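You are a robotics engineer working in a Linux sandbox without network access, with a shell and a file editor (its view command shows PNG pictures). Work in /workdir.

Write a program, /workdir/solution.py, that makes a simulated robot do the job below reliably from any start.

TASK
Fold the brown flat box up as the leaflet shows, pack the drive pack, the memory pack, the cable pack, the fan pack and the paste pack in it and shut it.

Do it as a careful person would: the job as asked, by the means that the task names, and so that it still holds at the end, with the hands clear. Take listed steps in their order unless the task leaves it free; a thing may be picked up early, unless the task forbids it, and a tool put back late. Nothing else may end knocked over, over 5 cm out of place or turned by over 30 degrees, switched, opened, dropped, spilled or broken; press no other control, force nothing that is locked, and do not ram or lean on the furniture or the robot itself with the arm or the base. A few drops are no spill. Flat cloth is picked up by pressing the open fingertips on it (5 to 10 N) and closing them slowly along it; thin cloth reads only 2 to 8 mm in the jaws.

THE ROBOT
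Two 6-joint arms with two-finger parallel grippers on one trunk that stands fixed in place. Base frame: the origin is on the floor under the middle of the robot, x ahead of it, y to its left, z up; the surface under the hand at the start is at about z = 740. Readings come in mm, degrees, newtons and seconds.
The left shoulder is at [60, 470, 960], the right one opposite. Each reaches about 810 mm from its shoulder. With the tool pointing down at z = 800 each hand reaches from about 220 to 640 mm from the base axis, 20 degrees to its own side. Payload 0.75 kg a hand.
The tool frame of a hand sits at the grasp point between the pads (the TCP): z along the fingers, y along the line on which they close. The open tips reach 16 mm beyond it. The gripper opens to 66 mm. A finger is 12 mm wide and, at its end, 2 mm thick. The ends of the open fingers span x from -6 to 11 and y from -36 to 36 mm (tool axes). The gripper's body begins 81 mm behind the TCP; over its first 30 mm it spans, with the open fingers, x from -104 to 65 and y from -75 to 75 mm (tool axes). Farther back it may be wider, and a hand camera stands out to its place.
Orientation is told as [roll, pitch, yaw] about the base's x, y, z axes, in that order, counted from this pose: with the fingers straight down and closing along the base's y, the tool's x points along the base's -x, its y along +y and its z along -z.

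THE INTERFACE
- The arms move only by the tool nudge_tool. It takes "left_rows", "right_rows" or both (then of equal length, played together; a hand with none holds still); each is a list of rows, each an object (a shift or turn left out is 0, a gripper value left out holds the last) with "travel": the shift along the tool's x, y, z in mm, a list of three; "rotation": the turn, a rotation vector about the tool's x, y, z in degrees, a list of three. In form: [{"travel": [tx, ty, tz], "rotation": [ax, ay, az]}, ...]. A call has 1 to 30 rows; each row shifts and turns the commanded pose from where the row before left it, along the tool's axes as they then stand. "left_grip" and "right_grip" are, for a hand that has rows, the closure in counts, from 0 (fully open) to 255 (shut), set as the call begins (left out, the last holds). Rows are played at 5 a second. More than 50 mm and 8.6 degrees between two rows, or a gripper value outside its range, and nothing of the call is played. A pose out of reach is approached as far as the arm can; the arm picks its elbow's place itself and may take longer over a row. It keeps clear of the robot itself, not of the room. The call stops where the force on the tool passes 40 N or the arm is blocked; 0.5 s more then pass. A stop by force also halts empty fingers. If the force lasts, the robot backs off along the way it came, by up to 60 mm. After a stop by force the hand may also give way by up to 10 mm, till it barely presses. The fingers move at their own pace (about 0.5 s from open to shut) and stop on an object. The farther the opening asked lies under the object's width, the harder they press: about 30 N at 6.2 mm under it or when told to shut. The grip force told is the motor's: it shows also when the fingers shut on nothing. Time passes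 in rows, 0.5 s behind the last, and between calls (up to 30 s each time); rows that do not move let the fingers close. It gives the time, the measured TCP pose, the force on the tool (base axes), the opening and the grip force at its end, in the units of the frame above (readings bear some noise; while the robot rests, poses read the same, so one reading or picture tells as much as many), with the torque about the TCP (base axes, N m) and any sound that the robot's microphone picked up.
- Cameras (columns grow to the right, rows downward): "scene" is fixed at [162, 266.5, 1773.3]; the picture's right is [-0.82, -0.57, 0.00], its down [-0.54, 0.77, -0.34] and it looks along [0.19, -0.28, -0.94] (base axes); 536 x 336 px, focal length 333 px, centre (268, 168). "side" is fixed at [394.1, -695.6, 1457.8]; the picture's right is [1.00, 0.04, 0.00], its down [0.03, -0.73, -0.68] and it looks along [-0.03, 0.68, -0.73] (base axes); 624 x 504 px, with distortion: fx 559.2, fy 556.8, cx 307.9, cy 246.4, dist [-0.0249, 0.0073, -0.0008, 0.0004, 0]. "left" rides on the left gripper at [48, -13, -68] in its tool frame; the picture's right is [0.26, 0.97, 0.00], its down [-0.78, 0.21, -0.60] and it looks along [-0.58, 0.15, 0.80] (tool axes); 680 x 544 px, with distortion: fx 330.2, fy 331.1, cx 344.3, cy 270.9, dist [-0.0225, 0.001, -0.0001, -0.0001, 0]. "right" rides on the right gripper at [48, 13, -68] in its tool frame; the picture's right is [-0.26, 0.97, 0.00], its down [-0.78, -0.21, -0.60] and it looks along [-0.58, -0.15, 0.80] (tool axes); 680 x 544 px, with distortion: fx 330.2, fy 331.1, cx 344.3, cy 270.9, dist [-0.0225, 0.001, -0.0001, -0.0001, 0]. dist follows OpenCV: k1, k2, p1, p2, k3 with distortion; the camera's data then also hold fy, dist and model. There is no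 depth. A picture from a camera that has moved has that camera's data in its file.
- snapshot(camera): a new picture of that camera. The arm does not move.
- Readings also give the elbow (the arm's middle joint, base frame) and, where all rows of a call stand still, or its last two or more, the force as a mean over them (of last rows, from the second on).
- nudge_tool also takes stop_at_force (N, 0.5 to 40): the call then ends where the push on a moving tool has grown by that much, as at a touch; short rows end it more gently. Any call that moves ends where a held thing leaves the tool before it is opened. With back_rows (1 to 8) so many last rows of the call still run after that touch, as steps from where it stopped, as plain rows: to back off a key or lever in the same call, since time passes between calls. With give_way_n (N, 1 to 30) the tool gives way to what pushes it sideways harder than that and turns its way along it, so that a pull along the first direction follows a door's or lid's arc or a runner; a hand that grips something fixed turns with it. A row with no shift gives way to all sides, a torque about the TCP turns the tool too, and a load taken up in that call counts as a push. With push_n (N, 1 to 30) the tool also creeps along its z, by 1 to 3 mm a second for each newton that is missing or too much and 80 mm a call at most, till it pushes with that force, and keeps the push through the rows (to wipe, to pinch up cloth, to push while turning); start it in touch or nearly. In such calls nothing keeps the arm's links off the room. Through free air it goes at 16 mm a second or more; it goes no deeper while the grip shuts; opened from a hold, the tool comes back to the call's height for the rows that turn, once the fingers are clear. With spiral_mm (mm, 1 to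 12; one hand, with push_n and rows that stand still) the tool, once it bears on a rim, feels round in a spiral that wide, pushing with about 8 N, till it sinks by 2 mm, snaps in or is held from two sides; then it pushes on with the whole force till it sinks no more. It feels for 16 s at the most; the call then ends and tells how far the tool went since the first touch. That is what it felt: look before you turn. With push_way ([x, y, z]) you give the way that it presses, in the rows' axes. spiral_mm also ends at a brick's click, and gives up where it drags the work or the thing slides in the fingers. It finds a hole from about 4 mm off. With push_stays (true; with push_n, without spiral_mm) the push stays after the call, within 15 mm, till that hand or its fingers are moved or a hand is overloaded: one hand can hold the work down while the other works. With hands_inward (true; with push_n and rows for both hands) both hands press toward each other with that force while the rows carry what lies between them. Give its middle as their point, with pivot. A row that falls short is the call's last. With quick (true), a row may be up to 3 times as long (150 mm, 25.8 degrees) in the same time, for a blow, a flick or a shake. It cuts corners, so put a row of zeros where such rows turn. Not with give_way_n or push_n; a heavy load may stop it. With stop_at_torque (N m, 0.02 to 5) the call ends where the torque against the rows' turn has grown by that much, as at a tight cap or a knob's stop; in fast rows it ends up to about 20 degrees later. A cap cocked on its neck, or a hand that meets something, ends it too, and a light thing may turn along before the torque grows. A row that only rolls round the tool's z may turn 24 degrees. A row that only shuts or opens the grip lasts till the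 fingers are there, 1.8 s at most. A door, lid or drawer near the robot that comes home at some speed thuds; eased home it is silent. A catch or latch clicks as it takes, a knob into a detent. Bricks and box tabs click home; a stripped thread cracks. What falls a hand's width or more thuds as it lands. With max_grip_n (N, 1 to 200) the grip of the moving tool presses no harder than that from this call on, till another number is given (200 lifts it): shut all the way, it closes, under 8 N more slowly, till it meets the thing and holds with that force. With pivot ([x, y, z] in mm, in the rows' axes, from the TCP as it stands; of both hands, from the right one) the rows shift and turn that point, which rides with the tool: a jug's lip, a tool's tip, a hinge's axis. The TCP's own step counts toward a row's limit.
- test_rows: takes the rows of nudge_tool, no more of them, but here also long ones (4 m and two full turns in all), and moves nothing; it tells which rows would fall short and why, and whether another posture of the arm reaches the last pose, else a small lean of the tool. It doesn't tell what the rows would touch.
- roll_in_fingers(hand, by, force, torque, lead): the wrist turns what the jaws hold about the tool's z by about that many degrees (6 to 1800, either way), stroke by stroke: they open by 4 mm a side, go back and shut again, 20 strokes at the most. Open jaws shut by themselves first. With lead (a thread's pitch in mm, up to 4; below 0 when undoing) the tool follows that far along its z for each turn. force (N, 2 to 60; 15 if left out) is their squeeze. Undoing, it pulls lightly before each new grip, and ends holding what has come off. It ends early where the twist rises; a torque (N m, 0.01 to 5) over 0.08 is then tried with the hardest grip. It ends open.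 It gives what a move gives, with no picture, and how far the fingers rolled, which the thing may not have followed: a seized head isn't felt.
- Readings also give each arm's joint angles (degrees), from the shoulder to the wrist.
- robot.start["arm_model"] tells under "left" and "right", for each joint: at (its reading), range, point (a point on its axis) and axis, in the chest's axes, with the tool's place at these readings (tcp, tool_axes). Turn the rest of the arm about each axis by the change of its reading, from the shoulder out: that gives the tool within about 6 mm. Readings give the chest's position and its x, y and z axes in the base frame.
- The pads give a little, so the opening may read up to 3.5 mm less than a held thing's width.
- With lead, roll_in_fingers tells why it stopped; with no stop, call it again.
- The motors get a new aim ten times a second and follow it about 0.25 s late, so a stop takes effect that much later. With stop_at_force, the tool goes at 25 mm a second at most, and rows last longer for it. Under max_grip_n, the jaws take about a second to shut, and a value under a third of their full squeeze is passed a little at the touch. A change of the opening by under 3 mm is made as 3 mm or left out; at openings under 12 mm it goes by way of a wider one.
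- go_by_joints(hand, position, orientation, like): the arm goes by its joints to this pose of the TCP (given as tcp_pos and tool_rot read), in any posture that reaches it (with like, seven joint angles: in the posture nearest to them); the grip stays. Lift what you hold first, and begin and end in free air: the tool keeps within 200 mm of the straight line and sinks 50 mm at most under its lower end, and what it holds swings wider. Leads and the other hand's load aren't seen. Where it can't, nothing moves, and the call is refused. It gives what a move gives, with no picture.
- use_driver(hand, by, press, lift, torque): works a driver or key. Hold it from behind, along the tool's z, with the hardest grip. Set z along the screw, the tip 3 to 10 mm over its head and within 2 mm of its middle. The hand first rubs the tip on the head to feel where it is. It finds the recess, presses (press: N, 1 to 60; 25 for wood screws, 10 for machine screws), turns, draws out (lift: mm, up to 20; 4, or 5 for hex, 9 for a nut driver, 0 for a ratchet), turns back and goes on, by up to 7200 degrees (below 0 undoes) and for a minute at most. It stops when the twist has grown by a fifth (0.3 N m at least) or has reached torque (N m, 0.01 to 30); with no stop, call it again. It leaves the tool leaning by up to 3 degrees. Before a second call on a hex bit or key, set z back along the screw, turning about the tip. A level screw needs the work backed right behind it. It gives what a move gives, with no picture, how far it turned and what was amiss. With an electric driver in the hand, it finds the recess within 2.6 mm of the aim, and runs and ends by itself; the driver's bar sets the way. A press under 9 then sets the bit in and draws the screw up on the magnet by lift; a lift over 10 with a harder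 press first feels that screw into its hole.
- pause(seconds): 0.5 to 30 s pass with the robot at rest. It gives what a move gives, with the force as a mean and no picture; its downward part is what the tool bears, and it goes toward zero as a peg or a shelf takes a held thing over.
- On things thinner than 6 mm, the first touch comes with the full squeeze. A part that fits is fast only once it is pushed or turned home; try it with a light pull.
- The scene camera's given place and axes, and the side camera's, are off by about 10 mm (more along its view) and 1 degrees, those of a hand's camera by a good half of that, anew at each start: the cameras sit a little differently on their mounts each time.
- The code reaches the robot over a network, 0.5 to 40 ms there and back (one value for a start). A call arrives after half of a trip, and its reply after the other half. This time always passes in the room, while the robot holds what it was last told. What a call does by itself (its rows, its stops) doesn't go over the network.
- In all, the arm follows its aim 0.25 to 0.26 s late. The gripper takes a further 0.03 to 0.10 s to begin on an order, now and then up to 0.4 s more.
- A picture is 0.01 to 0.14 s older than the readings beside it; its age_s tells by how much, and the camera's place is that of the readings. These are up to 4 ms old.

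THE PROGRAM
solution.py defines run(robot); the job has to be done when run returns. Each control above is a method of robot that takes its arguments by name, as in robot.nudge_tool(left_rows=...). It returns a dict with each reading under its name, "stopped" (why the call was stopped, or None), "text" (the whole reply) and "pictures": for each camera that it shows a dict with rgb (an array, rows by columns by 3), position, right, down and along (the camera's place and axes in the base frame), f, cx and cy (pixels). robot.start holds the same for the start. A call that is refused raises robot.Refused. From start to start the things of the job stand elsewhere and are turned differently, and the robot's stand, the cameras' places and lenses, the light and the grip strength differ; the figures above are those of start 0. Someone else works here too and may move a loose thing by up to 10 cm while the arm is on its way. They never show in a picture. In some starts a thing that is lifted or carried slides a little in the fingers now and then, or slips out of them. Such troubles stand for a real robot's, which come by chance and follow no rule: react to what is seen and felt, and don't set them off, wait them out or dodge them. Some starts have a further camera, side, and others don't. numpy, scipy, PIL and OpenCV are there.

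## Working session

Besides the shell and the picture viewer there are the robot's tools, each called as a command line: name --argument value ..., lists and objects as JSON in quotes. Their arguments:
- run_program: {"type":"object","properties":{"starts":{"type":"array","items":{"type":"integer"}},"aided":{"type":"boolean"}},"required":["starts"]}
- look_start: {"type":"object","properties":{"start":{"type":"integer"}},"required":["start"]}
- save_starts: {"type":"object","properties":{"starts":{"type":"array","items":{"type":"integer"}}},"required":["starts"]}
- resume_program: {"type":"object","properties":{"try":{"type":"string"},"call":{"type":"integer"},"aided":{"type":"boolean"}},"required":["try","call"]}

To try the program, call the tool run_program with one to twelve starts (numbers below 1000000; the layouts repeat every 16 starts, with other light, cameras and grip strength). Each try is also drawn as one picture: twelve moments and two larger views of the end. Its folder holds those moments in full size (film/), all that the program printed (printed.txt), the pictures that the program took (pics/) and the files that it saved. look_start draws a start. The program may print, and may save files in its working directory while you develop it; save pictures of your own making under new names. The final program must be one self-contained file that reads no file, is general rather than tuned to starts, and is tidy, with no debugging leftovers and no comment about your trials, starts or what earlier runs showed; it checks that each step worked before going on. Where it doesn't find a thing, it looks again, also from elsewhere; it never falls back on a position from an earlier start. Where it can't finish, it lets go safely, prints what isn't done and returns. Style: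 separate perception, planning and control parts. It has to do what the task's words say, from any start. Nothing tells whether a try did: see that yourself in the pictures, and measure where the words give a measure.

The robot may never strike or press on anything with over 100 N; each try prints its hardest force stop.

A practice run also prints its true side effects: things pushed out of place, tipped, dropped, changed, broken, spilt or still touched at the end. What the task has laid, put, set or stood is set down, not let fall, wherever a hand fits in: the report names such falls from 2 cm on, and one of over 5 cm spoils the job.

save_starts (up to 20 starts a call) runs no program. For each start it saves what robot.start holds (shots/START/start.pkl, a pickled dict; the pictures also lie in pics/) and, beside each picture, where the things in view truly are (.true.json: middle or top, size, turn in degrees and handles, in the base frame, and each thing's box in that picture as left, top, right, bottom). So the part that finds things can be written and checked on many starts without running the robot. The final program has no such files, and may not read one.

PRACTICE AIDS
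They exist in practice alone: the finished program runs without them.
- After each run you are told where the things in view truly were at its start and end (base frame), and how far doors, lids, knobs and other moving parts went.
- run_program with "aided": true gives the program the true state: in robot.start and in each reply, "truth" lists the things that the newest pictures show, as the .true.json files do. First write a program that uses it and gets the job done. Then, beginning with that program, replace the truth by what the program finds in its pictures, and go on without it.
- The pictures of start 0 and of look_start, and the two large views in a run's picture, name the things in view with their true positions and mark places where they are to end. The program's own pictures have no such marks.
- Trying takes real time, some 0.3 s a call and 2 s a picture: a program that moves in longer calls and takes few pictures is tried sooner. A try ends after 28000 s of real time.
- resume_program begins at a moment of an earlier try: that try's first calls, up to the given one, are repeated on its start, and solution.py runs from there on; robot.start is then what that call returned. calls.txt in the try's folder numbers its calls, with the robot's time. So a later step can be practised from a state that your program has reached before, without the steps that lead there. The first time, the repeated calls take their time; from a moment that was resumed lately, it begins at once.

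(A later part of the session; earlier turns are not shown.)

```bash
cd /workdir; cat src/c_plan.py src/d_move.py
```

```text
# ============================================================ planning

PLATFORM_X, PLATFORM_Z = 180.0, 833.0             # the front and top of the robot's stand
STRETCHED = 28.0                                  # the elbow's angle from which on the arm presses well
PINCH = 44.0                                      # the opening with which a hand comes down over a wall
ROOMY = 20.0                                      # more room than this is of no use
# Balls (x, y, z, radius) that cover the gripper's body, and one finger of the shut hand.
BODY_BALLS = np.array([(x, y, z, 6) for x in (-30, 22) for y in (-69, 69) for z in (-86, -104)]
                      + [(52, y, -88, 16) for y in (-13, 13)] + [(-84, 0, -118, 30), (-50, 0, -125, 22)]
                      + [(-8, y, -97, 22) for y in (-40, 0, 40)] + [(0, 0, -145, 38), (0, 0, -195, 38)], float)
FINGER_BALLS = np.array([(4, 1, 11, 5), (3, 3, 0, 8), (2, 6, -16, 12), (-2, 9, -36, 16), (-8, 8, -58, 20)], float)
FINGERS = 2 * len(FINGER_BALLS)
# Corners of the two shut fingers, from their tips back.
STICK = np.array([(x, side * (2 + 0.4 * depth), 16 - depth) for depth in range(0, 60, 8) for side in (1, -1)
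                  for x in (-1 - 0.37 * depth, 9 + 0.21 * depth)])


def balls(hand, pose, joints, opening=WIDEST):
    """Rows of centre and radius for balls round the fingers, the gripper and the forearm."""
    _, _, points = forward(hand, joints)
    finger = FINGER_BALLS + [0, (opening or 0) / 2, 0, 0]
    own = np.vstack([finger, finger * [1, -1, 1, 1], BODY_BALLS])
    forearm = [(*(points[3] + share * (points[2] - points[3])), 36) for share in (0.2, 0.4, 0.6, 0.8)]
    return np.vstack([np.column_stack([apply(pose, own[:, :3]), own[:, 3]]), forearm])


def gap(first, second):
    return (cdist(first[:, :3], second[:, :3]) - first[:, 3:] - second[:, 3]).min()


def other_hand(hand):
    return HANDS[hand == "left"]


def tool_pose(point, along, across, at=TIP):
    """The pose with the tool's point `at` on `point`, its fingers pointing `along` and closing `across`."""
    axes = aligned(along, np.asarray(across, float))
    return rigid(np.asarray(point, float) - axes @ at, axes)


def facing(point, along, heading):
    """The pose with the fingertips at `point` and the hand's camera looking toward a compass heading."""
    return tool_pose(point, along, (-sin(heading), cos(heading), 0))


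def moved(pose, shift):
    return rigid(shift) @ pose


def backed(pose, distance):
    """The pose drawn back along the fingers."""
    return pose @ rigid((0, 0, -distance))


def parked(hand):
    side = -MIRROR[hand]
    return facing((290, 400 * side, TABLE + 230), -Z, -50 * side)


def joint_path(hand, start, end, count):
    """Poses on the way with the joints turning evenly, lifted to be no lower than the straight line."""
    first, last = solve(hand, start), solve(hand, end)
    poses = []
    for share in np.arange(1, count) / count:
        pose = forward(hand, first + share * (last - first))[0]
        lifted = moved(pose, Z * max(0.0, start[2, 3] + share * (end[2, 3] - start[2, 3]) - pose[2, 3]))
        poses.append(pose if solve(hand, lifted) is None else lifted)
    return poses + [end]


class Plan:
    """Poses that a hand is to pass through, how much they are disliked, and the choices that led to them."""

    def __init__(self, hand, poses, penalty=0.0, opening=WIDEST, **choices):
        self.hand, self.poses, self.penalty, self.opening = hand, poses, penalty, opening
        self.room = None
        vars(self).update(choices)

    @property
    def score(self):
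        return self.room - self.penalty

    def balls(self):
        return np.vstack([balls(self.hand, pose, solve(self.hand, pose), self.opening) for pose in self.poses])


def required(plan):
    if plan is None:
        raise Failed("there is no room for the hands")
    return plan


class Space:
    """Where the hands may be: within reach, and clear of the table, the stand, standing things and each other."""

    def __init__(self, scene, frame=None, angles=None, without=()):
        self.scene = scene
        self.frame = scene.frame if frame is None else frame
        self.angles = {**scene.angles, **(angles or {})}
        self.panels = fold(self.frame, self.angles)
        points = np.vstack([apply(self.panels[name], SURFACE[name]) for name in PANELS if name not in without]
                           + [scene.obstacles(without)])
        points = points[points[:, 2] > TABLE + 9]
        self.things = cKDTree(points) if len(points) else None

    def hinge(self, name):
        return hinge_frame(self.panels[PANELS[name][0]], name)

    def room(self, hand, pose, opening=WIDEST, other=None):
        """The least margin (about mm) that this pose leaves; with no opening given, the fingers may touch things."""
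        joints = solve(hand, pose)
        if joints is None:
            return -100.0
        readings = joints - self.scene.joint_errors(hand)
        margin = 2 * min((readings - JOINT_RANGE[0]).min(), (JOINT_RANGE[1] - readings).min())
        margin = min(margin, 0.8 * (joints[2] - STRETCHED))
        if margin < 0:
            return margin
        own = balls(hand, pose, joints, opening)
        if hand in self.scene.carried:
            own = np.vstack([own, [*apply(pose, TIP), 50]])
        table = (own[FINGERS:, 2] - own[FINGERS:, 3]).min() - TABLE - 4
        stand = (np.maximum(own[:, 0] - PLATFORM_X, own[:, 2] - PLATFORM_Z) - own[:, 3]).min() - 16
        margin = min(margin, 3 * table, stand)
        if self.things is not None:
            checked = own[FINGERS:] if opening is None else own
            margin = min(margin, 2 * ((self.things.query(checked[:, :3])[0] - checked[:, 3]).min() - 3))
        return margin if other is None else min(margin, gap(own, other) - 20)

    def fits(self, plan, other=None):
        plan.room = ROOMY
        for pose in plan.poses:
            plan.room = min(plan.room, self.room(plan.hand, pose, plan.opening, other))
            if plan.room < 0:
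                return False
        wrists = np.array([solve(plan.hand, pose)[3:] for pose in plan.poses])
        return np.abs(np.diff(wrists, axis=0)).max(initial=0) < 120

    def best(self, plans, other=None):
        """The plan with the most room for its penalty, or None if none fits."""
        best = None
        for plan in sorted(plans, key=lambda plan: plan.penalty):
            if best is not None and ROOMY - plan.penalty <= best.score:
                break
            if self.fits(plan, other) and (best is None or plan.score > best.score):
                best = plan
        return best

    def fitting(self, plans):
        return sorted(filter(self.fits, plans), key=lambda plan: -plan.score)

    def route(self, starts, ends, openings):
        """Stages {hand: pose} by which the hands get to their ends through free air."""
        def lifted(poses, height):
            raised = {hand: moved(pose, Z * max(0.0, TABLE + height - pose[2, 3])) for hand, pose in poses.items()}
            return {hand: pose if self.room(hand, pose) > 0 else poses[hand] for hand, pose in raised.items()}

        def least_room(stages):
            here, least = dict(starts), ROOMY
            for stage in stages:
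                paths = {hand: joint_path(hand, here[hand], stage.get(hand, here[hand]), 8) for hand in HANDS}
                for i in range(1, 7):
                    own = {hand: balls(hand, paths[hand][i], solve(hand, paths[hand][i]), openings[hand]) for hand in HANDS}
                    least = min(least, *(self.room(hand, paths[hand][i], openings[hand], own[other_hand(hand)])
                                         for hand in stage))
                here.update(stage)
            return least

        moving = {hand: starts[hand] for hand in ends}
        routes = [[ends]] + [[lifted(moving, height), lifted(ends, height), ends] for height in (150, 220, 300)]
        halfway = {hand: joint_path(hand, starts[hand], ends[hand], 2)[0] for hand in ends}
        routes += [[lifted(moving, height), lifted(halfway, height + 60), ends] for height in (160, 230)]
        home = {hand: parked(hand) for hand in ends}
        for height in (150, 260):
            routes += [[lifted(moving, height), home, lifted(ends, height), ends]]
        rooms = []
        for stages in routes:
            rooms.append(least_room(stages))
            if rooms[-1] >= 6:
                break
        return routes[int(np.argmax(rooms))]


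def paired(plans, holds, cost=lambda plan, hold: 0.0):
    """The best of these fitting plans beside which the other hand can take one of the fitting holds."""
    best, best_score = None, -np.inf
    for plan, hold in itertools.product(plans, holds):
        penalty = plan.penalty + hold.penalty + cost(plan, hold)
        if hold.hand != plan.hand and plan.room + hold.room - penalty > best_score:
            room = gap(plan.balls, hold.balls) - 20
            score = min(plan.room, room) + min(hold.room, room) - penalty
            if room > 0 and score > best_score:
                best, best_score = (plan, hold), score
    if best is None:
        return None
    best[0].hold, best[0].worth = best[1], best_score
    return best[0]


def pressing_plans(hands, spots):
    """Ways to press the shut fingers on one of these (point, penalty), leaning back toward the shoulder."""
    plans = []
    for hand, (point, penalty), lean, swing, roll in itertools.product(
            hands, spots, (12, 25, 37, 48), (0, -25, 25, -50, 50), (0, 90, 180, 270)):
        way = rotation(Z * swing) @ unit((point - SHOULDER[hand]) * [1, 1, 0])
        axes = aligned(way * sin(lean) - Z * cos(lean), np.cross(Z, way)) @ rotation(Z * roll)
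        pose = rigid(point - Z * ((STICK - TIP) @ axes[2]).min() - axes @ TIP, axes)
        plans.append(Plan(hand, [pose, moved(pose, Z * 75)], penalty + 0.15 * lean + 0.03 * abs(swing), 0.0,
                          wall=None, point=point))
    return plans


def pinching_plans(hands, space, walls, bite=30.0):
    """Ways to take one of these walls between the fingers, if it stands."""
    plans = []
    for hand, wall, along, lean, flip in itertools.product(hands, walls, (0, -25, 25, -50, 50), range(-45, 46, 15), (1, -1)):
        if space.angles[wall] > 62 and abs(along) < HALF_WIDTH[kind(wall)]:
            axes = aligned(rotation(Z * lean) @ -X, Z * flip)
            upright = space.hinge(wall) @ (rigid(X * -3.3) @ turn(Y, -90) if wall == "front" else turn(Y, -87))
            pose = upright @ rigid((LENGTH[kind(wall)] - bite + 5 * abs(sin(lean)), along, 0) - axes @ TIP, axes)
            plans.append(Plan(hand, [pose, moved(pose, Z * 70)], 0.08 * abs(lean) + 0.03 * abs(along), PINCH,
                              wall=wall, point=apply(pose, TIP)))
    return plans


def hinge_frame(parent_pose, name):
    """A frame amid a panel's crease: x leads into the flat panel, y along the crease, z off its inner face."""
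    _, point, way, _ = PANELS[name]
    return parent_pose @ rigid((*point, CARD / 2), np.column_stack([(*way, 0), np.cross(Z, (*way, 0)), Z]))


def hinge_force(hinge, angle, inward=0.0, onward=0.0):
    """A force toward the crease and one that folds the panel on, in the base frame."""
    return hinge[:3, :3] @ rotation(Y * -angle) @ [-inward, 0, onward]


class Scoop:
    """One finger, the outer (1) or the inner (-1), set to work on a panel whose crease is level."""

    def __init__(self, along, lean, flip, finger=1):
        self.along, self.lean, self.flip, self.finger = along, lean, flip, finger

    def contact(self, opening=WIDEST):
        return TIP + Y * self.flip * self.finger * opening / 2

    def at(self, hinge, radius, angle, above=0.0, tilt=6.0, opening=WIDEST):
        """The fingertip so far from the crease, where the panel lies when folded by this angle."""
        axes = rotation(Y * tilt) @ aligned(rotation(X * self.lean) @ -Z, X * self.flip)
        height = radius * sin(angle) + above + 4.5 * abs(sin(self.lean)) - CARD / 2
        return hinge @ rigid((radius * cos(angle), self.along, height) - axes @ self.contact(opening), axes)


def against_ear(space, name, angle, axes, clear=0.0):
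    """The pose in which the shut fingers, coming from above, just touch an ear that is folded by this angle."""
    ear = hinge_frame(space.panels[PANELS[name][0]], name) @ turn(Y, -angle)
    up = ear[:3, 1] * np.sign(ear[2, 1])
    tip = ear[:3, 3] + 42 * ear[:3, 0]
    tip += up * (TABLE + 13 - tip[2]) / up[2]
    corners = (STICK - TIP) @ axes.T
    reach = (corners[corners[:, 2] < 44] @ ear[:3, 2]).max()
    return rigid(tip - unit(ear[:3, 2] * [1, 1, 0]) * (reach + CARD / 2 + clear) - axes @ TIP, axes)


# ============================================================ control

SAG = np.array([0.0, 0.95, 0.45, 0.0, 0.0, 0.0])
STICTION = np.array([0.12, 0.68, 0.38, 0.15, 0.2, 0.2])
NO_FORCE = np.zeros(3)


def divided(start, stations):
    """These stations {hand: pose}, with more between those that are too far apart for one row."""
    result = []
    for end in stations:
        gaps = [apart(start[hand], end[hand]) for hand in end]
        parts = max(1, *(math.ceil(max(distance / 49, angle / 8.5)) for distance, angle in gaps))
        result += [{hand: between(start[hand], end[hand], (i + 1) / parts) for hand in end} for i in range(parts)]
        start = end
    return result


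def steps(poses):
    """The rows that lead from the first of these poses through the others."""
    changes = [inverse(before) @ after for before, after in zip(poses, poses[1:])]
    return [{"travel": change[:3, 3].tolist(), "rotation": rotation_vector(change[:3, :3]).tolist()} for change in changes]


class Arm:
    """One arm's command: where it should truly be, and what it is told so as to get there."""

    def __init__(self, hand, scene):
        self.hand, self.scene = hand, scene
        self.aim = None                   # the pose that the robot was last told
        self.goal = None                  # where the tool is meant to be
        self.force = NO_FORCE             # what it is meant to exert there
        self.contact = TIP
        self.way = np.zeros(6)            # which way each joint last turned, -1 to 1
        self.lag = np.array([SAG + STICTION, SAG - STICTION])
        self.reading = self.joints = None

    def read(self, reply):
        self.reading = read_pose(reply, self.hand)
        joints = solve(self.hand, self.reading)
        self.joints = np.delete(np.array(reply[self.hand + "_joint angles"], float), 2)
        if joints is not None and np.abs(joints - self.joints).max() < 1:
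            self.joints = joints

    @property
    def true_joints(self):
        return self.joints + self.scene.joint_errors(self.hand)

    @property
    def pose(self):
        return forward(self.hand, self.true_joints)[0]

    @property
    def balls(self):
        return balls(self.hand, self.pose, self.true_joints)

    def rest_here(self):
        self.goal, self.force = self.pose, NO_FORCE

    def joints_for(self, pose):
        joints = solve(self.hand, pose)
        if joints is None:
            raise Failed(f"the {self.hand} hand can't reach far enough")
        return joints

    def aim_for(self, joints, change, force):
        """The pose to command so that the joints, turning by `change`, get here and exert this force."""
        self.way = np.clip(self.way + change / 0.12, -1, 1)
        lag = self.lag[0] + (self.lag[1] - self.lag[0]) * (self.way + 1) / 2
        give = joint_load(self.hand, joints, force, self.contact) / JOINT_STIFFNESS
        told = joints - self.scene.joint_errors(self.hand) - lag + give
        return forward(self.hand, np.clip(told, JOINT_RANGE[0] - 2, JOINT_RANGE[1] + 2))[0]

    def learn_lag(self):
        """After a move through free air, note how far each joint stayed behind its command."""
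        told = solve(self.hand, self.aim)
        for side, chosen in enumerate((self.way < -0.99, self.way > 0.99)):
            if told is not None:
                usual = SAG + (1 - 2 * side) * STICTION
                learnt = np.clip(self.lag[side] + 0.7 * (self.joints - told - self.lag[side]), usual - 0.7, usual + 0.7)
                self.lag[side, chosen] = learnt[chosen]


class Arms:
    """Moves the two arms in true coordinates, and takes pictures."""

    def __init__(self, robot, scene):
        self.robot, self.scene = robot, scene
        self.arm = {hand: Arm(hand, scene) for hand in HANDS}
        self.reply = None
        self.heard = ""
        self.take(robot.start)

    def __getitem__(self, hand):
        return self.arm[hand]

    def take(self, reply):
        self.reply = {key: value for key, value in reply.items() if key != "pictures"}
        self.heard += " ".join(line for line in reply.get("text", "").split("\n") if "sound" in line or "hear" in line)
        for arm in self.arm.values():
            arm.read(reply)

    def wait(self, seconds):
        self.take(self.robot.pause(seconds=seconds))

    def opening(self, hand):
        return self.reply[hand + "_grip_width"]

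    def picture(self, camera):
        return Picture(camera, self.robot.snapshot(camera=camera)["pictures"][camera])

    def swing(self, hand, pose):
        """Go there by the joints; this also makes the robot's command known exactly."""
        arm = self[hand]
        joints = arm.joints_for(pose)
        aim = arm.aim_for(joints, joints - arm.true_joints, NO_FORCE)
        angles = Rotation.from_matrix(aim[:3, :3] @ TOOL_AT_ZERO).as_euler("xyz", degrees=True)
        self.take(self.robot.go_by_joints(hand=hand, position=aim[:3, 3].tolist(), orientation=angles.tolist(),
                                          like=np.insert(joints, 2, 0.0).tolist()))
        arm.aim, arm.goal, arm.force = aim, pose, NO_FORCE

    def play(self, aims, openings=None, **options):
        """Command these poses, one a row. A stop ends the step, unless it was only for something leaving the fingers."""
        aims = {**{hand: [self[hand].aim] for hand in openings or ()}, **aims}
        grips = {hand + "_grip": round(255 * (1 - width / WIDEST)) for hand, width in (openings or {}).items()}
        stations = [{hand: poses[min(i, len(poses) - 1)] for hand, poses in aims.items()}
                    for i in range(max(len(poses) for poses in aims.values()))]
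        while stations:
            stations = divided({hand: self[hand].aim for hand in stations[0]}, stations)
            batch, before = stations[:30], {hand: self[hand].aim for hand in HANDS}
            rows = {hand + "_rows": steps([before[hand]] + [station[hand] for station in batch]) for hand in batch[0]}
            self.take(self.robot.nudge_tool(**rows, **grips, **options))
            stopped = self.reply["stopped"]
            for hand in HANDS:
                self[hand].aim = self[hand].reading if stopped else batch[-1].get(hand, before[hand])
            if stopped and "left the tool" in self.reply["text"]:
                row = re.search(r"in row (\d+)", self.reply["text"])
                stations = [{**before, **station} for station in stations[min(int(row[1]) if row else 30, len(batch)) - 1:]]
            elif stopped or "as far as the arm can" in self.reply["text"]:
                raise Failed(f"the arms were stopped ({stopped or 'out of reach'})")
            else:
                stations = stations[30:]

    def move(self, paths, step=25.0, forces=None, free=False, **options):
        """Lead the tools along straight lines through these poses, while their forces go over to `forces`."""
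        paths = {hand: [self[hand].goal, *(path if isinstance(path, list) else [path])] for hand, path in paths.items()}
        legs = max(len(path) for path in paths.values()) - 1
        paths = {hand: path + path[-1:] * (legs + 1 - len(path)) for hand, path in paths.items()}
        counts = [max(1, *(math.ceil(max(distance / step, angle / min(7.5, 0.6 * step)))
                           for distance, angle in (apart(*path[leg:leg + 2]) for path in paths.values())))
                  for leg in range(legs)]
        aims = {}
        for hand, path in paths.items():
            arm = self[hand]
            poses = [between(*path[leg:leg + 2], (i + 1) / count) for leg, count in enumerate(counts) for i in range(count)]
            wanted = np.asarray((forces or {}).get(hand, arm.force), float)
            if wanted.ndim == 1:
                poses += poses[-1:] * (len(poses) == 1 and not np.array_equal(wanted, arm.force))
                pushes = [(arm.force + wanted) / 2] + [wanted] * (len(poses) - 1)
            else:
                wanted = np.vstack([arm.force, wanted])
                pushes = [wanted[leg] + (wanted[leg + 1] - wanted[leg]) * (i + 1) / count
                          for leg, count in enumerate(counts) for i in range(count)]
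            joints = [arm.true_joints if free else arm.joints_for(arm.goal)] + [arm.joints_for(pose) for pose in poses]
            aims[hand] = [arm.aim_for(after, after - before, push) for before, after, push in zip(joints, joints[1:], pushes)]
            arm.goal, arm.force = path[-1], pushes[-1]
        self.play(aims, **options)
        for hand in paths if free else ():
            self[hand].learn_lag()

    def press(self, hand, pose, newtons):
        """Set the tool down on something at about this pose, and lean on it from the height at which it comes to rest."""
        arm = self[hand]
        self.move({hand: pose}, 3.0, {hand: -Z * 6})
        arm.goal = moved(pose, Z * np.clip(apply(arm.pose, TIP)[2] - apply(pose, TIP)[2], -4, 8))
        self.move({hand: arm.goal}, forces={hand: -Z * newtons})

    def settle(self, *hands, within=0.8):
        """Trim the commands until these free hands stand at their goals."""
        for _ in range(3):
            misses = {hand: apart(self[hand].pose @ rigid(TIP), self[hand].goal @ rigid(TIP)) for hand in hands}
            off = [hand for hand, (distance, angle) in misses.items() if distance > within or angle > 0.6 * within]
            if not off:
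                return
            self.move({hand: self[hand].goal for hand in off}, free=True)

    def travel(self, targets, **options):
        """Go through free air to these poses, by a way that is clear."""
        starts = {hand: self[hand].goal for hand in HANDS}
        for stage in Space(self.scene).route(starts, targets, {hand: self.opening(hand) for hand in HANDS}):
            paths = {hand: joint_path(hand, self[hand].goal, pose, 4) for hand, pose in stage.items()
                     if max(apart(self[hand].goal, pose)) > 1}
            if paths:
                self.move(paths, 42.0, {hand: NO_FORCE for hand in paths}, free=True, **options)

    def grip(self, hand, opening, squeeze=200, rows=1):
        """Open or shut one hand where it stands."""
        self.play({hand: [self[hand].aim] * rows}, {hand: opening}, max_grip_n=squeeze)
        return self.opening(hand)
```

```bash
cd /workdir; cat src/e_job.py src/g_pack.py dev/harness.py dev/y1.py dev/y2.py dev/go.sh dev/lg.sh
```

```text
# ============================================================ the job

HOLDING = 21.0                    # N with which one hand holds the box down
DRAWING = 9.0                     # N with which it presses to draw the box along
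PINNING = 18.0                    # N with which it pins a flat panel
EDGE_PUSH = 7.0                   # N on the edge of a flat panel, so that the fingertip takes it along
PACK_GRIP = 15.0                  # N with which a pack is held
SETTING = 5.0                     # s for which a crease is held over, to take its set


class Job:
    def __init__(self, robot):
        self.scene = Scene(robot.start)
        self.arms = Arms(robot, self.scene)
        self.first_picture = Picture("scene", robot.start["pictures"]["scene"])
        self.locked = False                           # whether the front wall's tabs are home
        self.tries = collections.Counter()
        self.doubtful = ()                            # the creases that the current step works on

    # ---- looking

    def calibrate(self):
        """Find the blank, and learn the arms' and cameras' errors by looking at it from several poses."""
        scene, arms = self.scene, self.arms
        for hand in HANDS:
            arms.swing(hand, parked(hand))
        overview = arms.picture("scene")
        scene.expect_place(HOME)
        score, place = search_box(scene, overview, range(0, 360, 3))
        if score < 0.35:
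            raise Failed("the flat box was not found")
        scene.expect_place(place, 25.0, 4.0)
        scene.learn_tones([overview])
        scene.fit(overview)
        scene.leaflet = max((search_leaflet(scene, picture) for picture in (overview, self.first_picture)), key=by_score)[1]
        middle = apply(scene.frame, (0, 70, 0)) * [0.5, 0.5, 1] + [205, 0, 0]
        views = [((-70, -210, 190), (0.15, 0.2), 50), ((-50, -130, 120), (0.1, 0.6), -10),
                 ((40, -150, 110), (0.5, 0.5), -70), ((60, -220, 160), (0.0, 0.1), 120),
                 ((20, -140, 130), (0.3, 0.35), 175), ((0, -200, 170), (0.45, 0.1), 85)]
        pictures = {hand: [] for hand in HANDS}
        for offset, lean, heading in views:
            poses = {hand: facing(middle + np.multiply(offset, [1, sign, 1]), (lean[0], lean[1] * sign, -1), heading * sign)
                     for hand, sign in MIRROR.items()}
            poses = {hand: pose for hand, pose in poses.items() if Space(scene).room(hand, pose) > 0}
            if poses:
                arms.travel(poses)
            for hand in poses:
                pictures[hand].append(arms.picture(hand))
        for hand in HANDS:
            scene.assume(scene.CAMERA[hand], *measure_mount(hand, pictures[hand], scene.mount[hand]))
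            scene.learn_tones(pictures[hand])
        for pair in itertools.zip_longest(*pictures.values()):
            for picture in filter(None, pair):
                scene.fit(picture)
        scene.fit(overview)
        scene.leaflet = max((search_leaflet(scene, picture) for picture in (overview, self.first_picture)), key=by_score)[1]
        for hand in HANDS:
            arms[hand].rest_here()
        pictures = [self.first_picture, overview, *self.look_around(0)]
        scene.bare = bare_table(scene, pictures)
        self.find_packs(PACKS, pictures)

    def look_around(self, turn_number):
        """Pictures of the table on both sides of the box, from one of several places."""
        x, y, heading = ((265, 400, 0), (300, 300, 35), (330, 480, -45), (430, 330, -150))[turn_number % 4]
        self.arms.travel({hand: facing((x, -sign * y, TABLE + 250), -Z, -sign * heading) for hand, sign in MIRROR.items()},
                         openings=dict.fromkeys(HANDS, WIDEST))
        return [self.arms.picture(camera) for camera in (*HANDS, "scene")]

    def find_packs(self, names, pictures):
        """Note where these packs lie, as far as the pictures show them."""
        for name in names:
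            score, frame = max((search_pack(self.scene, picture, name) for picture in pictures), key=by_score)
            log('find', name, round(score, 2), place_of(frame))  # DEV
            if score > 0.42:
                self.scene.loose[name] = frame

    def look_at_box(self, *cameras):
        """Refresh the box's place from these cameras."""
        self.scene.expect_place()
        pictures = [self.arms.picture(camera) for camera in cameras]
        for picture in pictures:
            self.scene.fit(picture)
        return pictures

    def survey(self, doubtful=()):
        """Look the box over with all cameras; the creases named may stand at any angle."""
        scene, arms = self.scene, self.arms
        on_lid = any(name in family("back") for name in doubtful)
        target = apply(scene.frame, (0, 150 if on_lid else 0, 0))
        arms.travel({hand: viewing_pose(Space(scene), hand, target) for hand in HANDS}, openings=dict.fromkeys(HANDS, WIDEST))
        pictures = [arms.picture(camera) for camera in (*HANDS, "scene")]
        SURVEY(self, pictures, doubtful)  # DEV
        return pictures

    # ---- the packs

    def see_pack(self, hand, name, near, reach=45.0):
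        """Where a hand's camera sees a pack that should lie about here, or None."""
        score, frame = locate_pack(self.scene, self.arms.picture(hand), name, near, reach)
        log('see', name, round(score, 2), place_of(frame), PT(name))  # DEV
        return frame if score > 0.45 else None

    def pick_up(self, name, targets):
        """Go over a pack, look at it, and take it so that it can be set down in one of these frames."""
        scene, arms = self.scene, self.arms
        plan = required(plan_picking(scene, name, targets))
        hand = plan.hand
        for _ in range(3):
            arms.travel({hand: plan.poses[0], other_hand(hand): parked(other_hand(hand))}, openings={hand: WIDEST})
            believed = scene.loose.pop(name)
            found = self.see_pack(hand, name, believed)
            if found is None:
                raise Failed(f"the {name} pack isn't where it was")
            scene.loose[name] = found
            plan = required(plan_picking(scene, name, targets, [hand]))
            distance, angle = apart(plan.poses[0], arms[hand].goal)
            if distance < 30 and angle < 25:
                break
        log('pick', name, hand, 'lean', plan.lean, plan.worth)  # DEV
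        arms[hand].contact = TIP
        arms.move({hand: [plan.poses[1], moved(plan.poses[2], Z * 18)]}, free=True, openings={hand: plan.opening})
        arms.settle(hand, within=1.5)
        arms.move({hand: plan.poses[2]}, 9.0, free=True)
        del scene.loose[name]
        width = arms.grip(hand, 0, PACK_GRIP, rows=6)
        log('   gripped', width, arms.reply[hand + '_gripper_force'], PT(name, hand))  # DEV
        if abs(width - PACKS[name][0] + 1.5) > 4.5:
            raise Failed(f"the fingers closed to {width} mm at the {name} pack")
        scene.carried[hand] = name
        arms.move({hand: moved(plan.poses[2], Z * 75)}, 20.0, free=True)
        return plan

    def still_holding(self, hand):
        name = self.scene.carried[hand]
        log('   holding', self.arms.opening(hand), PT(name, hand))  # DEV
        if self.arms.opening(hand) < PACKS[name][0] - 8:
            del self.scene.carried[hand]
            raise Failed(f"the {name} pack slipped out of the fingers")

    def set_down(self, plan, name, targets):
        """Carry the held pack to one of the frames that targets() gives, and let go of it there."""
        scene, arms, hand = self.scene, self.arms, plan.hand

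        def setting():
            self.still_holding(hand)
            bare = scene.supposing()
            bare.carried = {}
            return required(plan_setting(Space(bare), name, hand, plan.held, targets()))

        arms.travel({hand: setting().poses[0]})
        self.still_holding(hand)
        pictures = self.look_at_box(hand)
        NOTE(self, 'over slot', pictures)  # DEV
        final = setting()
        arms.move({hand: moved(final.poses[1], Z * 26)}, 20.0, free=True)
        arms.settle(hand, within=1.2)
        arms.move({hand: final.poses[1]}, 7.0, free=True)
        self.still_holding(hand)
        del scene.carried[hand]
        arms.grip(hand, PACKS[name][0] + 6, rows=2)
        arms.move({hand: [moved(final.poses[1], Z * 30), final.poses[0] @ rigid(X * 15)]}, 15.0, free=True)
        arms.grip(hand, WIDEST)
        found = self.see_pack(hand, name, final.frame, 25.0)
        return final.frame if found is None else found

    def move_aside(self, name, places):
        """Put a pack on a bare spot, out of the way of the box at these places."""
        for spot in free_spots(self.scene, name, places)[:12]:
            plan = plan_picking(self.scene, name, [spot])
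            if plan is not None and plan.worth > 10:
                self.scene.loose[name] = self.set_down(self.pick_up(name, [spot]), name, lambda: [spot])
                return
        raise Failed(f"there is no spot to put the {name} pack")

    def pack(self, names):
        """Find the first of these packs and lay it in its slot; or move the box or the pack so that a hand can."""
        scene, name = self.scene, names[0]
        while name not in scene.loose:
            self.attempt(f"finding the {name} pack", 6)
            self.find_packs([name], self.look_around(self.tries[f"finding the {name} pack"]))
        plan, moves = plan_packing(scene, name, scene.loose[name]), self.tries["moving for " + name]
        if plan is None or plan.worth < 14 - 6 * moves:
            self.attempt("moving for " + name, 5)
            place = packing_place(scene, names) if moves % 2 == 0 else None
            log('>> move for', name, place, plan and plan.worth)  # DEV
            if place is None:
                self.move_aside(name, [scene.place])
            else:
                self.move_box(place)
                self.survey()
            return
        self.attempt(f"packing the {name} pack", 6)
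        plan = self.pick_up(name, [slot(scene.frame, name)])
        scene.packed[name] = inverse(scene.frame) @ self.set_down(plan, name, lambda: [slot(scene.frame, name)])
        log('packed', name, place_of(scene.packed[name]), PT(name))  # DEV

    # ---- the course of the job

    def attempt(self, title, most):
        self.tries[title] += 1
        if self.tries[title] > most:
            raise GivenUp(title)

    def withdraw(self):
        """Let go of whatever the hands hold, wherever they were stopped, and get them up into free air."""
        scene, arms = self.scene, self.arms
        for hand in HANDS:
            arms[hand].rest_here()
        for hand in list(scene.carried):
            self.put_back(hand)
        for _ in range(3):
            try:
                arms.move({hand: arms[hand].pose for hand in HANDS}, free=True, max_grip_n=200,
                          openings={hand: min(max(arms.opening(hand) + 8, 26), WIDEST) for hand in HANDS})
                for hand in HANDS:
                    arms[hand].rest_here()
                    arms.move({hand: way_out(hand, arms[hand].pose)}, 15.0, free=True)
                for hand in HANDS:
                    arms.swing(hand, arms[hand].goal)
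                return
            except (Failed, arms.robot.Refused) as trouble:
                log('withdraw:', trouble)  # DEV
                for hand in HANDS:
                    arms[hand].rest_here()

    def put_back(self, hand):
        """Lower a held pack straight down till it rests on something."""
        arms = self.arms
        pose = arms[hand].pose
        drop = apply(pose, TIP)[2] - TABLE - 5
        del self.scene.carried[hand]
        with contextlib.suppress(Failed):
            arms.move({hand: moved(pose, Z * -drop)}, 8.0, stop_at_force=12)

    def move_box(self, place):
        """Clear the way, and draw the box to this place."""
        scene = self.scene
        places = [place, mirrored(scene, HOME)]
        for name in list(scene.loose):
            if clearance(footprints(scene, places), name, scene.loose[name]) < 30:
                self.move_aside(name, places)
        if distance_between(place, scene.place) > 12:
            if max(scene.angles[name] for name in SIDES) > 64:
                self.carry_box(place)
            else:
                self.slide_box(place)

    def take_step(self, step):
        """Do a step where the box lies, or first move the box to where the hands have room for it."""
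        scene, tries = self.scene, self.tries
        place = scene.place
        shunned = [place] if tries[step.title] == 2 and not tries["moving for " + step.title] else []
        supposed = scene.supposing()
        supposed.loose = {}
        plan = step.planner(supposed)
        patience = tries["moving for " + step.title]
        if plan is None or plan.worth < step.enough - 5 * patience or shunned:
            self.attempt("moving for " + step.title, 6)
            place = required(choose_place(scene, *step.wishes, shunned))
            log('>> move for', step.title, scene.place, '->', place, plan and plan.worth)  # DEV
            self.move_box(place)
            return
        if any(clearance(footprints(scene, []), name, frame) < 22 for name, frame in scene.loose.items()):
            self.attempt("clearing for " + step.title, 4)
            self.move_box(place)
            return
        self.attempt(step.title, 5)
        log('>>', step.title, 'worth', plan.worth)  # DEV
        self.doubtful = step.doubtful
        getattr(self, step.action)(step.planner(scene) or plan, *step.arguments)

    def work_through(self):
        scene = self.scene
        while True:
            CK('%02d' % sum(self.tries.values()))  # DEV
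            step = next_fold(scene, self.locked)
            waiting = [name for name in PACKS if name not in scene.packed]
            if step is None and not waiting and is_shut(scene):
                return
            self.doubtful = ()
            try:
                if step is None and waiting:
                    self.pack(waiting)
                    if len(scene.packed) < len(PACKS):
                        continue
                else:
                    self.take_step(step or shutting_step(scene))
            except (Failed, self.arms.robot.Refused) as trouble:
                log('FAILED:', trouble); T('failed')  # DEV
                self.withdraw()
            self.survey(self.doubtful)

import pickle,base64,builtins,copy,traceback
np.set_printoptions(precision=1,suppress=True,linewidth=200)
_LOG=open('log.txt','w')
def log(*a): builtins.print(*[round(float(x),1) if isinstance(x,(float,np.floating)) else x for x in a],file=_LOG,flush=True)
_SH={'brown flat box ':'','left ':'-','right ':'+','front ':'f','back ':'b','lid wing':'wing','lid flap':'flap',' ':''}
def _short(n):
    for a,c in _SH.items(): n=n.replace(a,c)
    return n
class Spy:
    def __init__(s,r,n=0): s.r=r; s.start=r.start; s.Refused=r.Refused; s.n=n; s.truth=r.start.get('truth'); s.clock=0; s.pics=0; s.seen=[]; s.raw=[]
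    def __getattr__(s,k):
        def f(**kw):
            o=getattr(s.r,k)(**kw); s.n+=1; s.truth=o.get('truth',s.truth); s.clock=o.get('clock',s.clock)
            if k!='snapshot':
                ex=[l[:230] for l in o['text'].split('\n') if not l.startswith(('clock','left_','right_','chest','left joints','right joints','stops so far'))]
                if ex: log('  !!',s.n,ex)
            else:
                s.pics+=1; c=kw['camera']; d=dict(o['pictures'][c]); d['rgb']=cv2.imencode('.png',np.asarray(d['rgb'],np.uint8))[1]; s.seen=s.seen[-5:]+[o.get('truth')]; s.raw=s.raw[-5:]+[(c,d)]
            return o
        return f
SPY=None;JOB=None
def T(tag='',only=None):
    if not SPY.truth: log(f'[{SPY.n}]',tag); return {}
    D={t['name']:t for t in SPY.truth}; x=D.get('brown flat box')
    log(f'[{SPY.n}]',tag,(*map(round,x['centre']),round(x['yaw']),x['tilt']) if x else None,' '.join(f"{_short(n)}={t['now']:.0f}" for n,t in sorted(D.items()) if 'now' in t and abs(t['now'])>.5))
    return D
def S(h,at=TIP):
    a=JOB.arms[h]; F=JOB.scene.frame; r=JOB.arms.reply
    log('     ',h[0],'tip',apply(inverse(F)@a.pose,at),'err',F[:3,:3].T@(apply(a.pose,at)-apply(a.goal,at)),'rot',F[:3,:3].T@rotation_vector(a.pose[:3,:3]@a.goal[:3,:3].T),'F',np.round(F[:3,:3].T@r[h+'_force']).astype(int),'w',r[h+'_grip_width'],r[h+'_gripper_force'])
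def TF():
    x={t['name']:t for t in SPY.truth or []}.get('brown flat box'); return JOB.scene.frame if x is None else box_frame(*x['centre'][:2],x['yaw'])
def N(tag,plan,hinge):
    h=plan.hand; A=JOB.arms; H=TF()@inverse(JOB.scene.frame)@hinge; t=apply(inverse(H)@A[h].pose,A[h].contact); f=H[:3,:3].T@A.reply[h+'_force']
    T('%s tip(r%.0f,%.0f° y%.0f) F%.0f,%.0f w%.0f/%.0f |'%(tag,np.hypot(t[0],t[2]),math.degrees(math.atan2(t[2],t[0])),t[1],f[0],f[2],A.opening(h),A.reply[h+'_gripper_force']))
def B(tag=''):
    s=JOB.scene; log('      est',tag,s.place,' '.join(f'{n}={a:.0f}' for n,a in s.angles.items() if abs(a)>1))
def CK(name):
    JOB.arms.robot=None; pickle.dump((SPY.n,_state(JOB)),open(f'ck_{name}.pkl','wb')); JOB.arms.robot=SPY; log('CK',name,SPY.n)
def _state(j):
    return dict(job={k:v for k,v in vars(j).items() if k not in('scene','arms','first_picture')},scene=vars(j.scene),arms={k:v for k,v in vars(j.arms).items() if k not in('scene','robot','arm')},arm={h:{k:v for k,v in vars(j.arms[h]).items() if k!='scene'} for h in HANDS})
def begin(robot):
    global SPY,JOB
    if RESUME is None:
        SPY=Spy(robot); JOB=Job(SPY); return JOB
    n,st=pickle.loads(base64.b64decode(RESUME)); SPY=Spy(robot,n); j=JOB=Job.__new__(Job); vars(j).update(st['job'])
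    j.scene=Scene.__new__(Scene); vars(j.scene).update(st['scene']); j.arms=Arms.__new__(Arms); vars(j.arms).update(st['arms'],scene=j.scene,robot=SPY,arm={})
    for h in HANDS: a=j.arms.arm[h]=Arm(h,j.scene); vars(a).update(st['arm'][h])
    return j
def run(robot):
    j=begin(robot)
    try: main(j)
    except Exception: log(traceback.format_exc()[-900:])
def verbose(j):
    mv=j.arms.move
    def m(paths,*a,**k):
        r=mv(paths,*a,**k); A=j.arms; F=TF(); R=F[:3,:3].T; o=[]
        if k.get('free'): return r
        for h in paths:
            a=A[h]; p=apply(a.pose,a.contact)
            o.append('%s tip%s err%s want%s F%s'%(h[0],*[str(np.round(x).astype(int).tolist()).replace(' ','') for x in(apply(inverse(F),p),R@(p-apply(a.goal,a.contact)),R@a.force,-R@A.reply[h+'_force'])]))
        T(' '.join(o)); return r
    j.arms.move=m
_TN={'left side':'side-','right side':'side+','left front ear':'front ear-','right front ear':'front ear+','left back ear':'back ear-','right back ear':'back ear+','front wall':'front','wall top':'ridge','inner wall':'inner','back wall':'back','lid':'lid','lid flap':'flap','left lid wing':'wing-','right lid wing':'wing+'}
def true_angles():
    return {_TN[t['name'][15:]]:t['now'] for t in SPY.truth or [] if 'now' in t and t['name'][15:] in _TN}
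def sync():
    for n,a in true_angles().items(): JOB.scene.expect_angle(n,a,2)
def todo(j,planner,do,*a):
    p=planner(j.scene,*a)
    if p is None: log('noplan',planner.__name__,a); return
    log('>>',planner.__name__,*a); do(p,*a); j.look_at_box(p.hand,'scene'); B('after'); T('done'); sync()
TRUE={}
def _merge():
    for t in SPY.truth or []: TRUE[t['name']]=t
def PT(name,hand=None):
    t={x['name']:x for x in SPY.truth or []}.get(name+' pack')
    if t is None: return ''
    if hand: return 'inhand %s tilt %s'%(np.round(apply(inverse(JOB.arms[hand].pose),t['centre'])),t['tilt'])
    return 'true %s %s tilt %s'%(t['centre'],t['yaw'],t['tilt'])
def _true_state(seen):
    D={}
    for tr in seen:
        for t in tr or []: D[t['name']]=t
    b=D.get('brown flat box'); A={_TN[n[15:]]:t['now'] for n,t in D.items() if 'now' in t and n[15:] in _TN}
    return (None if b is None else np.array([*b['centre'][:2],b['yaw']])),A,D
def _dump(j,tag,pictures,doubtful,scene):
    pl,A,D=_true_state(SPY.seen[-len(pictures):])
    pickle.dump(dict(tag=tag,scene=vars(scene),doubtful=doubtful,place=pl,angles=A,things=D,locked=j.locked,pics=SPY.raw[-len(pictures):]),open('d_%04d_%s.pkl'%(SPY.n,tag.split()[0]),'wb'))
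    return pl,A
def NOTE(j,tag,pictures):
    pl,A=_dump(j,tag,pictures,(),j.scene); e='' if pl is None else np.r_[j.scene.place[:2]-pl[:2],wrap(j.scene.place[2]-pl[2])]
    log(f'[{SPY.n}]   {tag} est-true',e)
def SURVEY(j,pictures,doubtful):
    sc=j.scene; pl,A=_dump(j,'survey',pictures,doubtful,sc); was=sc.place
    if pl is None: return
    for n,a in A.items(): sc.expect_angle(n,a,1.5)
    sc.expect_place(pl)
    g=[sc.fit(p) for p in pictures]
    log(f'[{SPY.n}] t={SPY.clock:.0f} SURVEY true',pl,'was',np.r_[was[:2]-pl[:2],wrap(was[2]-pl[2])],'fit',np.r_[sc.place[:2]-pl[:2],wrap(sc.place[2]-pl[2])],' '.join(f'{n}={a:.0f}' for n,a in A.items() if abs(a)>1),'| unseen',[n for n in doubtful if n not in A])
def main(j):
    if RESUME is None: j.calibrate(); B('cal'); T('cal'); log('leaflet',place_of(j.scene.leaflet),'bare',len(j.scene.bare))
    try: j.work_through(); log('DONE',SPY.clock,SPY.n,SPY.pics)
    except GivenUp as e: log('GIVEN UP',e)
def main(j):
    step=next_fold(j.scene,j.locked); j.take_step(step); T('end %s'%j.locked)
#!/bin/bash
# go.sh start xN.py [run ck]: build, dry-run; a failed dry run leaves a solution.py that stops at once
cd /workdir/dev; s=$1; shift; python3 mk.py "$@" || { echo "(" > ../solution.py; exit; }
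o=$(python3 dry.py $((s%16)) 2>&1); if echo "$o" | grep -q -E 'Error|Traceback|File "'; then echo "$o" | tail -12 | cut -c1-200; echo "(" > ../solution.py; else echo "$o" | grep -E 'DRY|noplan|FAIL' | sort | uniq -c | head -5; echo built; fi
#!/bin/bash
# lg.sh [n] [pattern]: the log of the newest n runs, shortened
for d in $(ls -dt /workdir/runs/*/ | head -${1:-1} | sort); do echo "== $(basename $d)"; grep -E "${2:-.}" $d/log.txt | grep -v -E "${3:-est-true|^CK|holding}" | sed -E "s/; the commanded pose is now the measured one//; s/\(the readings are from after the stop\)//; s/, 74[123], /,/; s/ (bwall|lid|[-+]wing|back)=-?[12]( |$)/ /g; s/  +/ /g" | cut -c1-${W:-170}; done
```

```bash
cd /workdir; ls runs | tail -30; for d in runs/037* runs/039*; do echo == $d; cat $d/log.txt | cut -c1-210 | tail -32; done
```

```text
030_start7
031_start1
031_start6
031_start7
031_start8
032_start1
033_start1
034_start1
035_start1
036_start1
037_start1
038_start1
039_start1
040_start1
041_start1
042_start1
043_start1
044_start1
045_start1
046_start1
047_start1
048_start1
049_start1
050_start1
051_start1
052_start1
054_start1
054_start3
054_start4
055_start4
== runs/037_start1
[179] up tip(r90,67° y24) F1,-5 w0/25 | (417, -28, 742, 1, 0) bwall=4 fwall=61 innerwall=7 -bear=84 -fear=86 -side=87 +fear=81 +side=76 walltop=8
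[180] up tip(r89,87° y22) F5,2 w0/26 | (417, -28, 741, 1, 0) bwall=4 fwall=82 innerwall=6 -bear=84 -fear=89 -side=87 +fear=87 +side=75 walltop=7
[181] roll tip(r34,113° y22) F7,6 w25/0 | (417, -28, 741, 1, 0) bwall=4 fwall=91 innerwall=12 -bear=84 -fear=90 -side=87 +fear=93 +side=75 walltop=14
[182] roll tip(r36,147° y20) F4,8 w50/2 | (419, -26, 741, 2, 0) bwall=4 fwall=91 innerwall=14 -bear=84 -fear=93 -side=87 +fear=100 +side=77 walltop=43
[183] roll tip(r36,-180° y19) F1,7 w51/2 | (419, -26, 741, 2, 0) bwall=4 fwall=89 innerwall=15 -bear=84 -fear=90 -side=88 +fear=104 +side=87 walltop=77
  !! 184 ['stopped in row 3 (right hand): the held thing left the tool; the commanded pose is now the measured one']
[185] roll tip(r33,-156° y21) F5,7 w40/1 | (419, -26, 741, 2, 0) bwall=3 fwall=88 innerwall=35 -bear=84 -fear=90 -side=88 +fear=90 +side=88 walltop=85
  !! 186 ['stopped in row 4 (right hand): the held thing left the tool; the commanded pose is now the measured one']
[187] roll tip(r33,-146° y20) F5,6 w30/1 | (419, -27, 741, 2, 0) bwall=3 fwall=88 innerwall=39 -bear=84 -fear=89 -side=89 +fear=89 +side=89 walltop=91
CK astride 187 t 271.2 pics 4
[188] low tip(r23,122° y19) F3,6 w30/2 | (419, -27, 741, 2, 0) bwall=3 fwall=89 innerwall=60 -bear=84 -fear=90 -side=89 +fear=90 +side=89 walltop=93
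[190] shut tip(r23,113° y19) F-10,-4 w14/33 | (418, -31, 742, 1, 0) bwall=3 fwall=89 innerwall=94 -bear=84 -fear=90 -side=88 +fear=90 +side=88 walltop=76
[192] dragged tip(r14,137° y20) F-2,19 w16/11 | (418, -32, 742, 0, 0) bwall=4 fwall=89 innerwall=98 -bear=84 -fear=90 -side=88 +fear=90 +side=88 walltop=74
[194] open tip(r24,116° y20) F-3,-6 w20/2 | (416, -34, 749, 0, 4) bwall=2 fwall=89 innerwall=92 -bear=84 -fear=90 -side=91 +fear=90 +side=88 walltop=75
[196] dragged tip(r12,145° y21) F1,19 w17/10 | (416, -34, 742, 0, 0) bwall=2 fwall=89 innerwall=95 -bear=84 -fear=90 -side=88 +fear=90 +side=88 walltop=75
  !! 197 ['stopped in row 1 (right hand): the force on the tool passed its limit at 40 N (the readings are from after the stop); the commanded pose is now the measured one']
 1559, in todo
    log('>>',planner.__name__,*a); do(p,*a); j.look_at_box(p.hand,'scene'); B('after'); T('done'); sync()
                                   ~~^^^^^^
  File "solution.py", line 1465, in fold_front
    self.lock_front(plan, hinge)
    ~~~~~~~~~~~~~~~^^^^^^^^^^^^^
  File "solution.py", line 1482, in lock_front
    arms.grip(hand, 19)
    ~~~~~~~~~^^^^^^^^^^
  File "solution.py", line 1200, in grip
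    self.play({hand: [self[hand].aim] * rows}, {hand: opening}, max_grip_n=squeeze)
    ~~~~~~~~~^^^^^^^^^^^^^^^^^^^^^^^^^^^^^^^^^^^^^^^^^^^^^^^^^^^^^^^^^^^^^^^^^^^^^^
  File "solution.py", line 1149, in play
    raise Failed(f"the arms were stopped ({stopped or 'out of reach'})")
<run_path>.Failed: the arms were stopped (stopped in row 1 (right hand): the force on the tool passed its limit at 40 N (the readings are from after the stop); the commanded pose is now the measured one)

== runs/039_start1
[198] up tip(r27,96° y21) F-0,-6 w30/0 | (419, -30, 743, 1, 1) bwall=3 fwall=90 innerwall=102 -bear=84 -wing=1 -side=88 +bear=68 +side=89 walltop=77
[199] shut tip(r28,102° y22) F-2,0 w9/19 | (418, -31, 743, 1, 1) bwall=3 fwall=90 innerwall=103 -bear=84 -wing=1 -side=88 +bear=68 +side=89 walltop=77
[200] drag10 tip(r26,104° y22) F0,17 w9/19 | (418, -31, 742, 1, 0) bwall=4 fwall=90 innerwall=103 -bear=84 -wing=1 -side=88 +bear=68 +side=89 walltop=77
[201] drag16 tip(r26,104° y22) F1,20 w9/19 | (418, -31, 742, 1, 0) bwall=4 fwall=90 innerwall=102 -bear=84 -wing=1 -side=88 +bear=68 +side=89 walltop=78
[202] drag22 tip(r26,104° y22) F3,26 w9/19 | (418, -31, 742, 1, 0) bwall=4 fwall=90 innerwall=101 -bear=84 -wing=1 -side=88 +bear=68 +side=89 walltop=80
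  !! 203 ['heard: click, click']
[203] drag26 tip(r25,104° y22) F-0,28 w9/19 | (418, -31, 742, 1, 0) bwall=4 fwall=90 innerwall=100 -bear=84 -wing=1 -side=88 +bear=68 +side=89 walltop=80
[204] rel tip(r25,105° y22) F4,16 w9/19 | (418, -31, 742, 1, 0) bwall=4 fwall=90 innerwall=100 -bear=84 -wing=1 -side=88 +bear=68 +side=89 walltop=80
[205] open tip(r25,104° y22) F-5,-1 w30/0 | (419, -30, 743, 1, 1) bwall=4 fwall=90 innerwall=100 -bear=84 -wing=1 -side=88 +bear=68 +side=89 walltop=80
[206] up tip(r77,94° y23) F-0,-4 w30/0 | (419, -30, 743, 1, 1) bwall=3 fwall=90 innerwall=100 -bear=84 -wing=1 -side=88 +bear=68 +side=89 walltop=80
CK above 207 t 293.5 pics 0
[208] press5 tip(r56,92° y19) F-2,4 w0/25 | (419, -30, 744, 1, 1) bwall=3 fwall=90 innerwall=100 -bear=84 -wing=1 -side=88 +bear=68 +side=89 walltop=80
[209] press10 tip(r52,91° y18) F-1,7 w0/26 | (419, -30, 742, 1, 0) bwall=4 fwall=90 innerwall=100 -bear=84 -wing=1 -side=88 +bear=68 +side=89 walltop=80
[210] press16 tip(r52,91° y18) F-1,13 w0/25 | (419, -30, 742, 1, 0) bwall=4 fwall=90 innerwall=100 -bear=84 -wing=1 -side=88 +bear=68 +side=89 walltop=80
[211] press22 tip(r52,91° y18) F-2,19 w0/26 | (419, -30, 742, 1, 0) bwall=4 fwall=90 innerwall=100 -bear=84 -wing=1 -side=88 +bear=68 +side=89 walltop=80
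[212] press26 tip(r52,91° y19) F-6,26 w0/26 | (418, -30, 742, 1, 0) bwall=4 fwall=90 innerwall=100 -bear=84 -wing=1 -side=88 +bear=68 +side=89 walltop=80
[213] up tip(r78,94° y23) F1,-5 w0/26 | (419, -30, 743, 1, 1) bwall=4 fwall=90 innerwall=100 -bear=84 -wing=1 -side=88 +bear=68 +side=89 walltop=80
```

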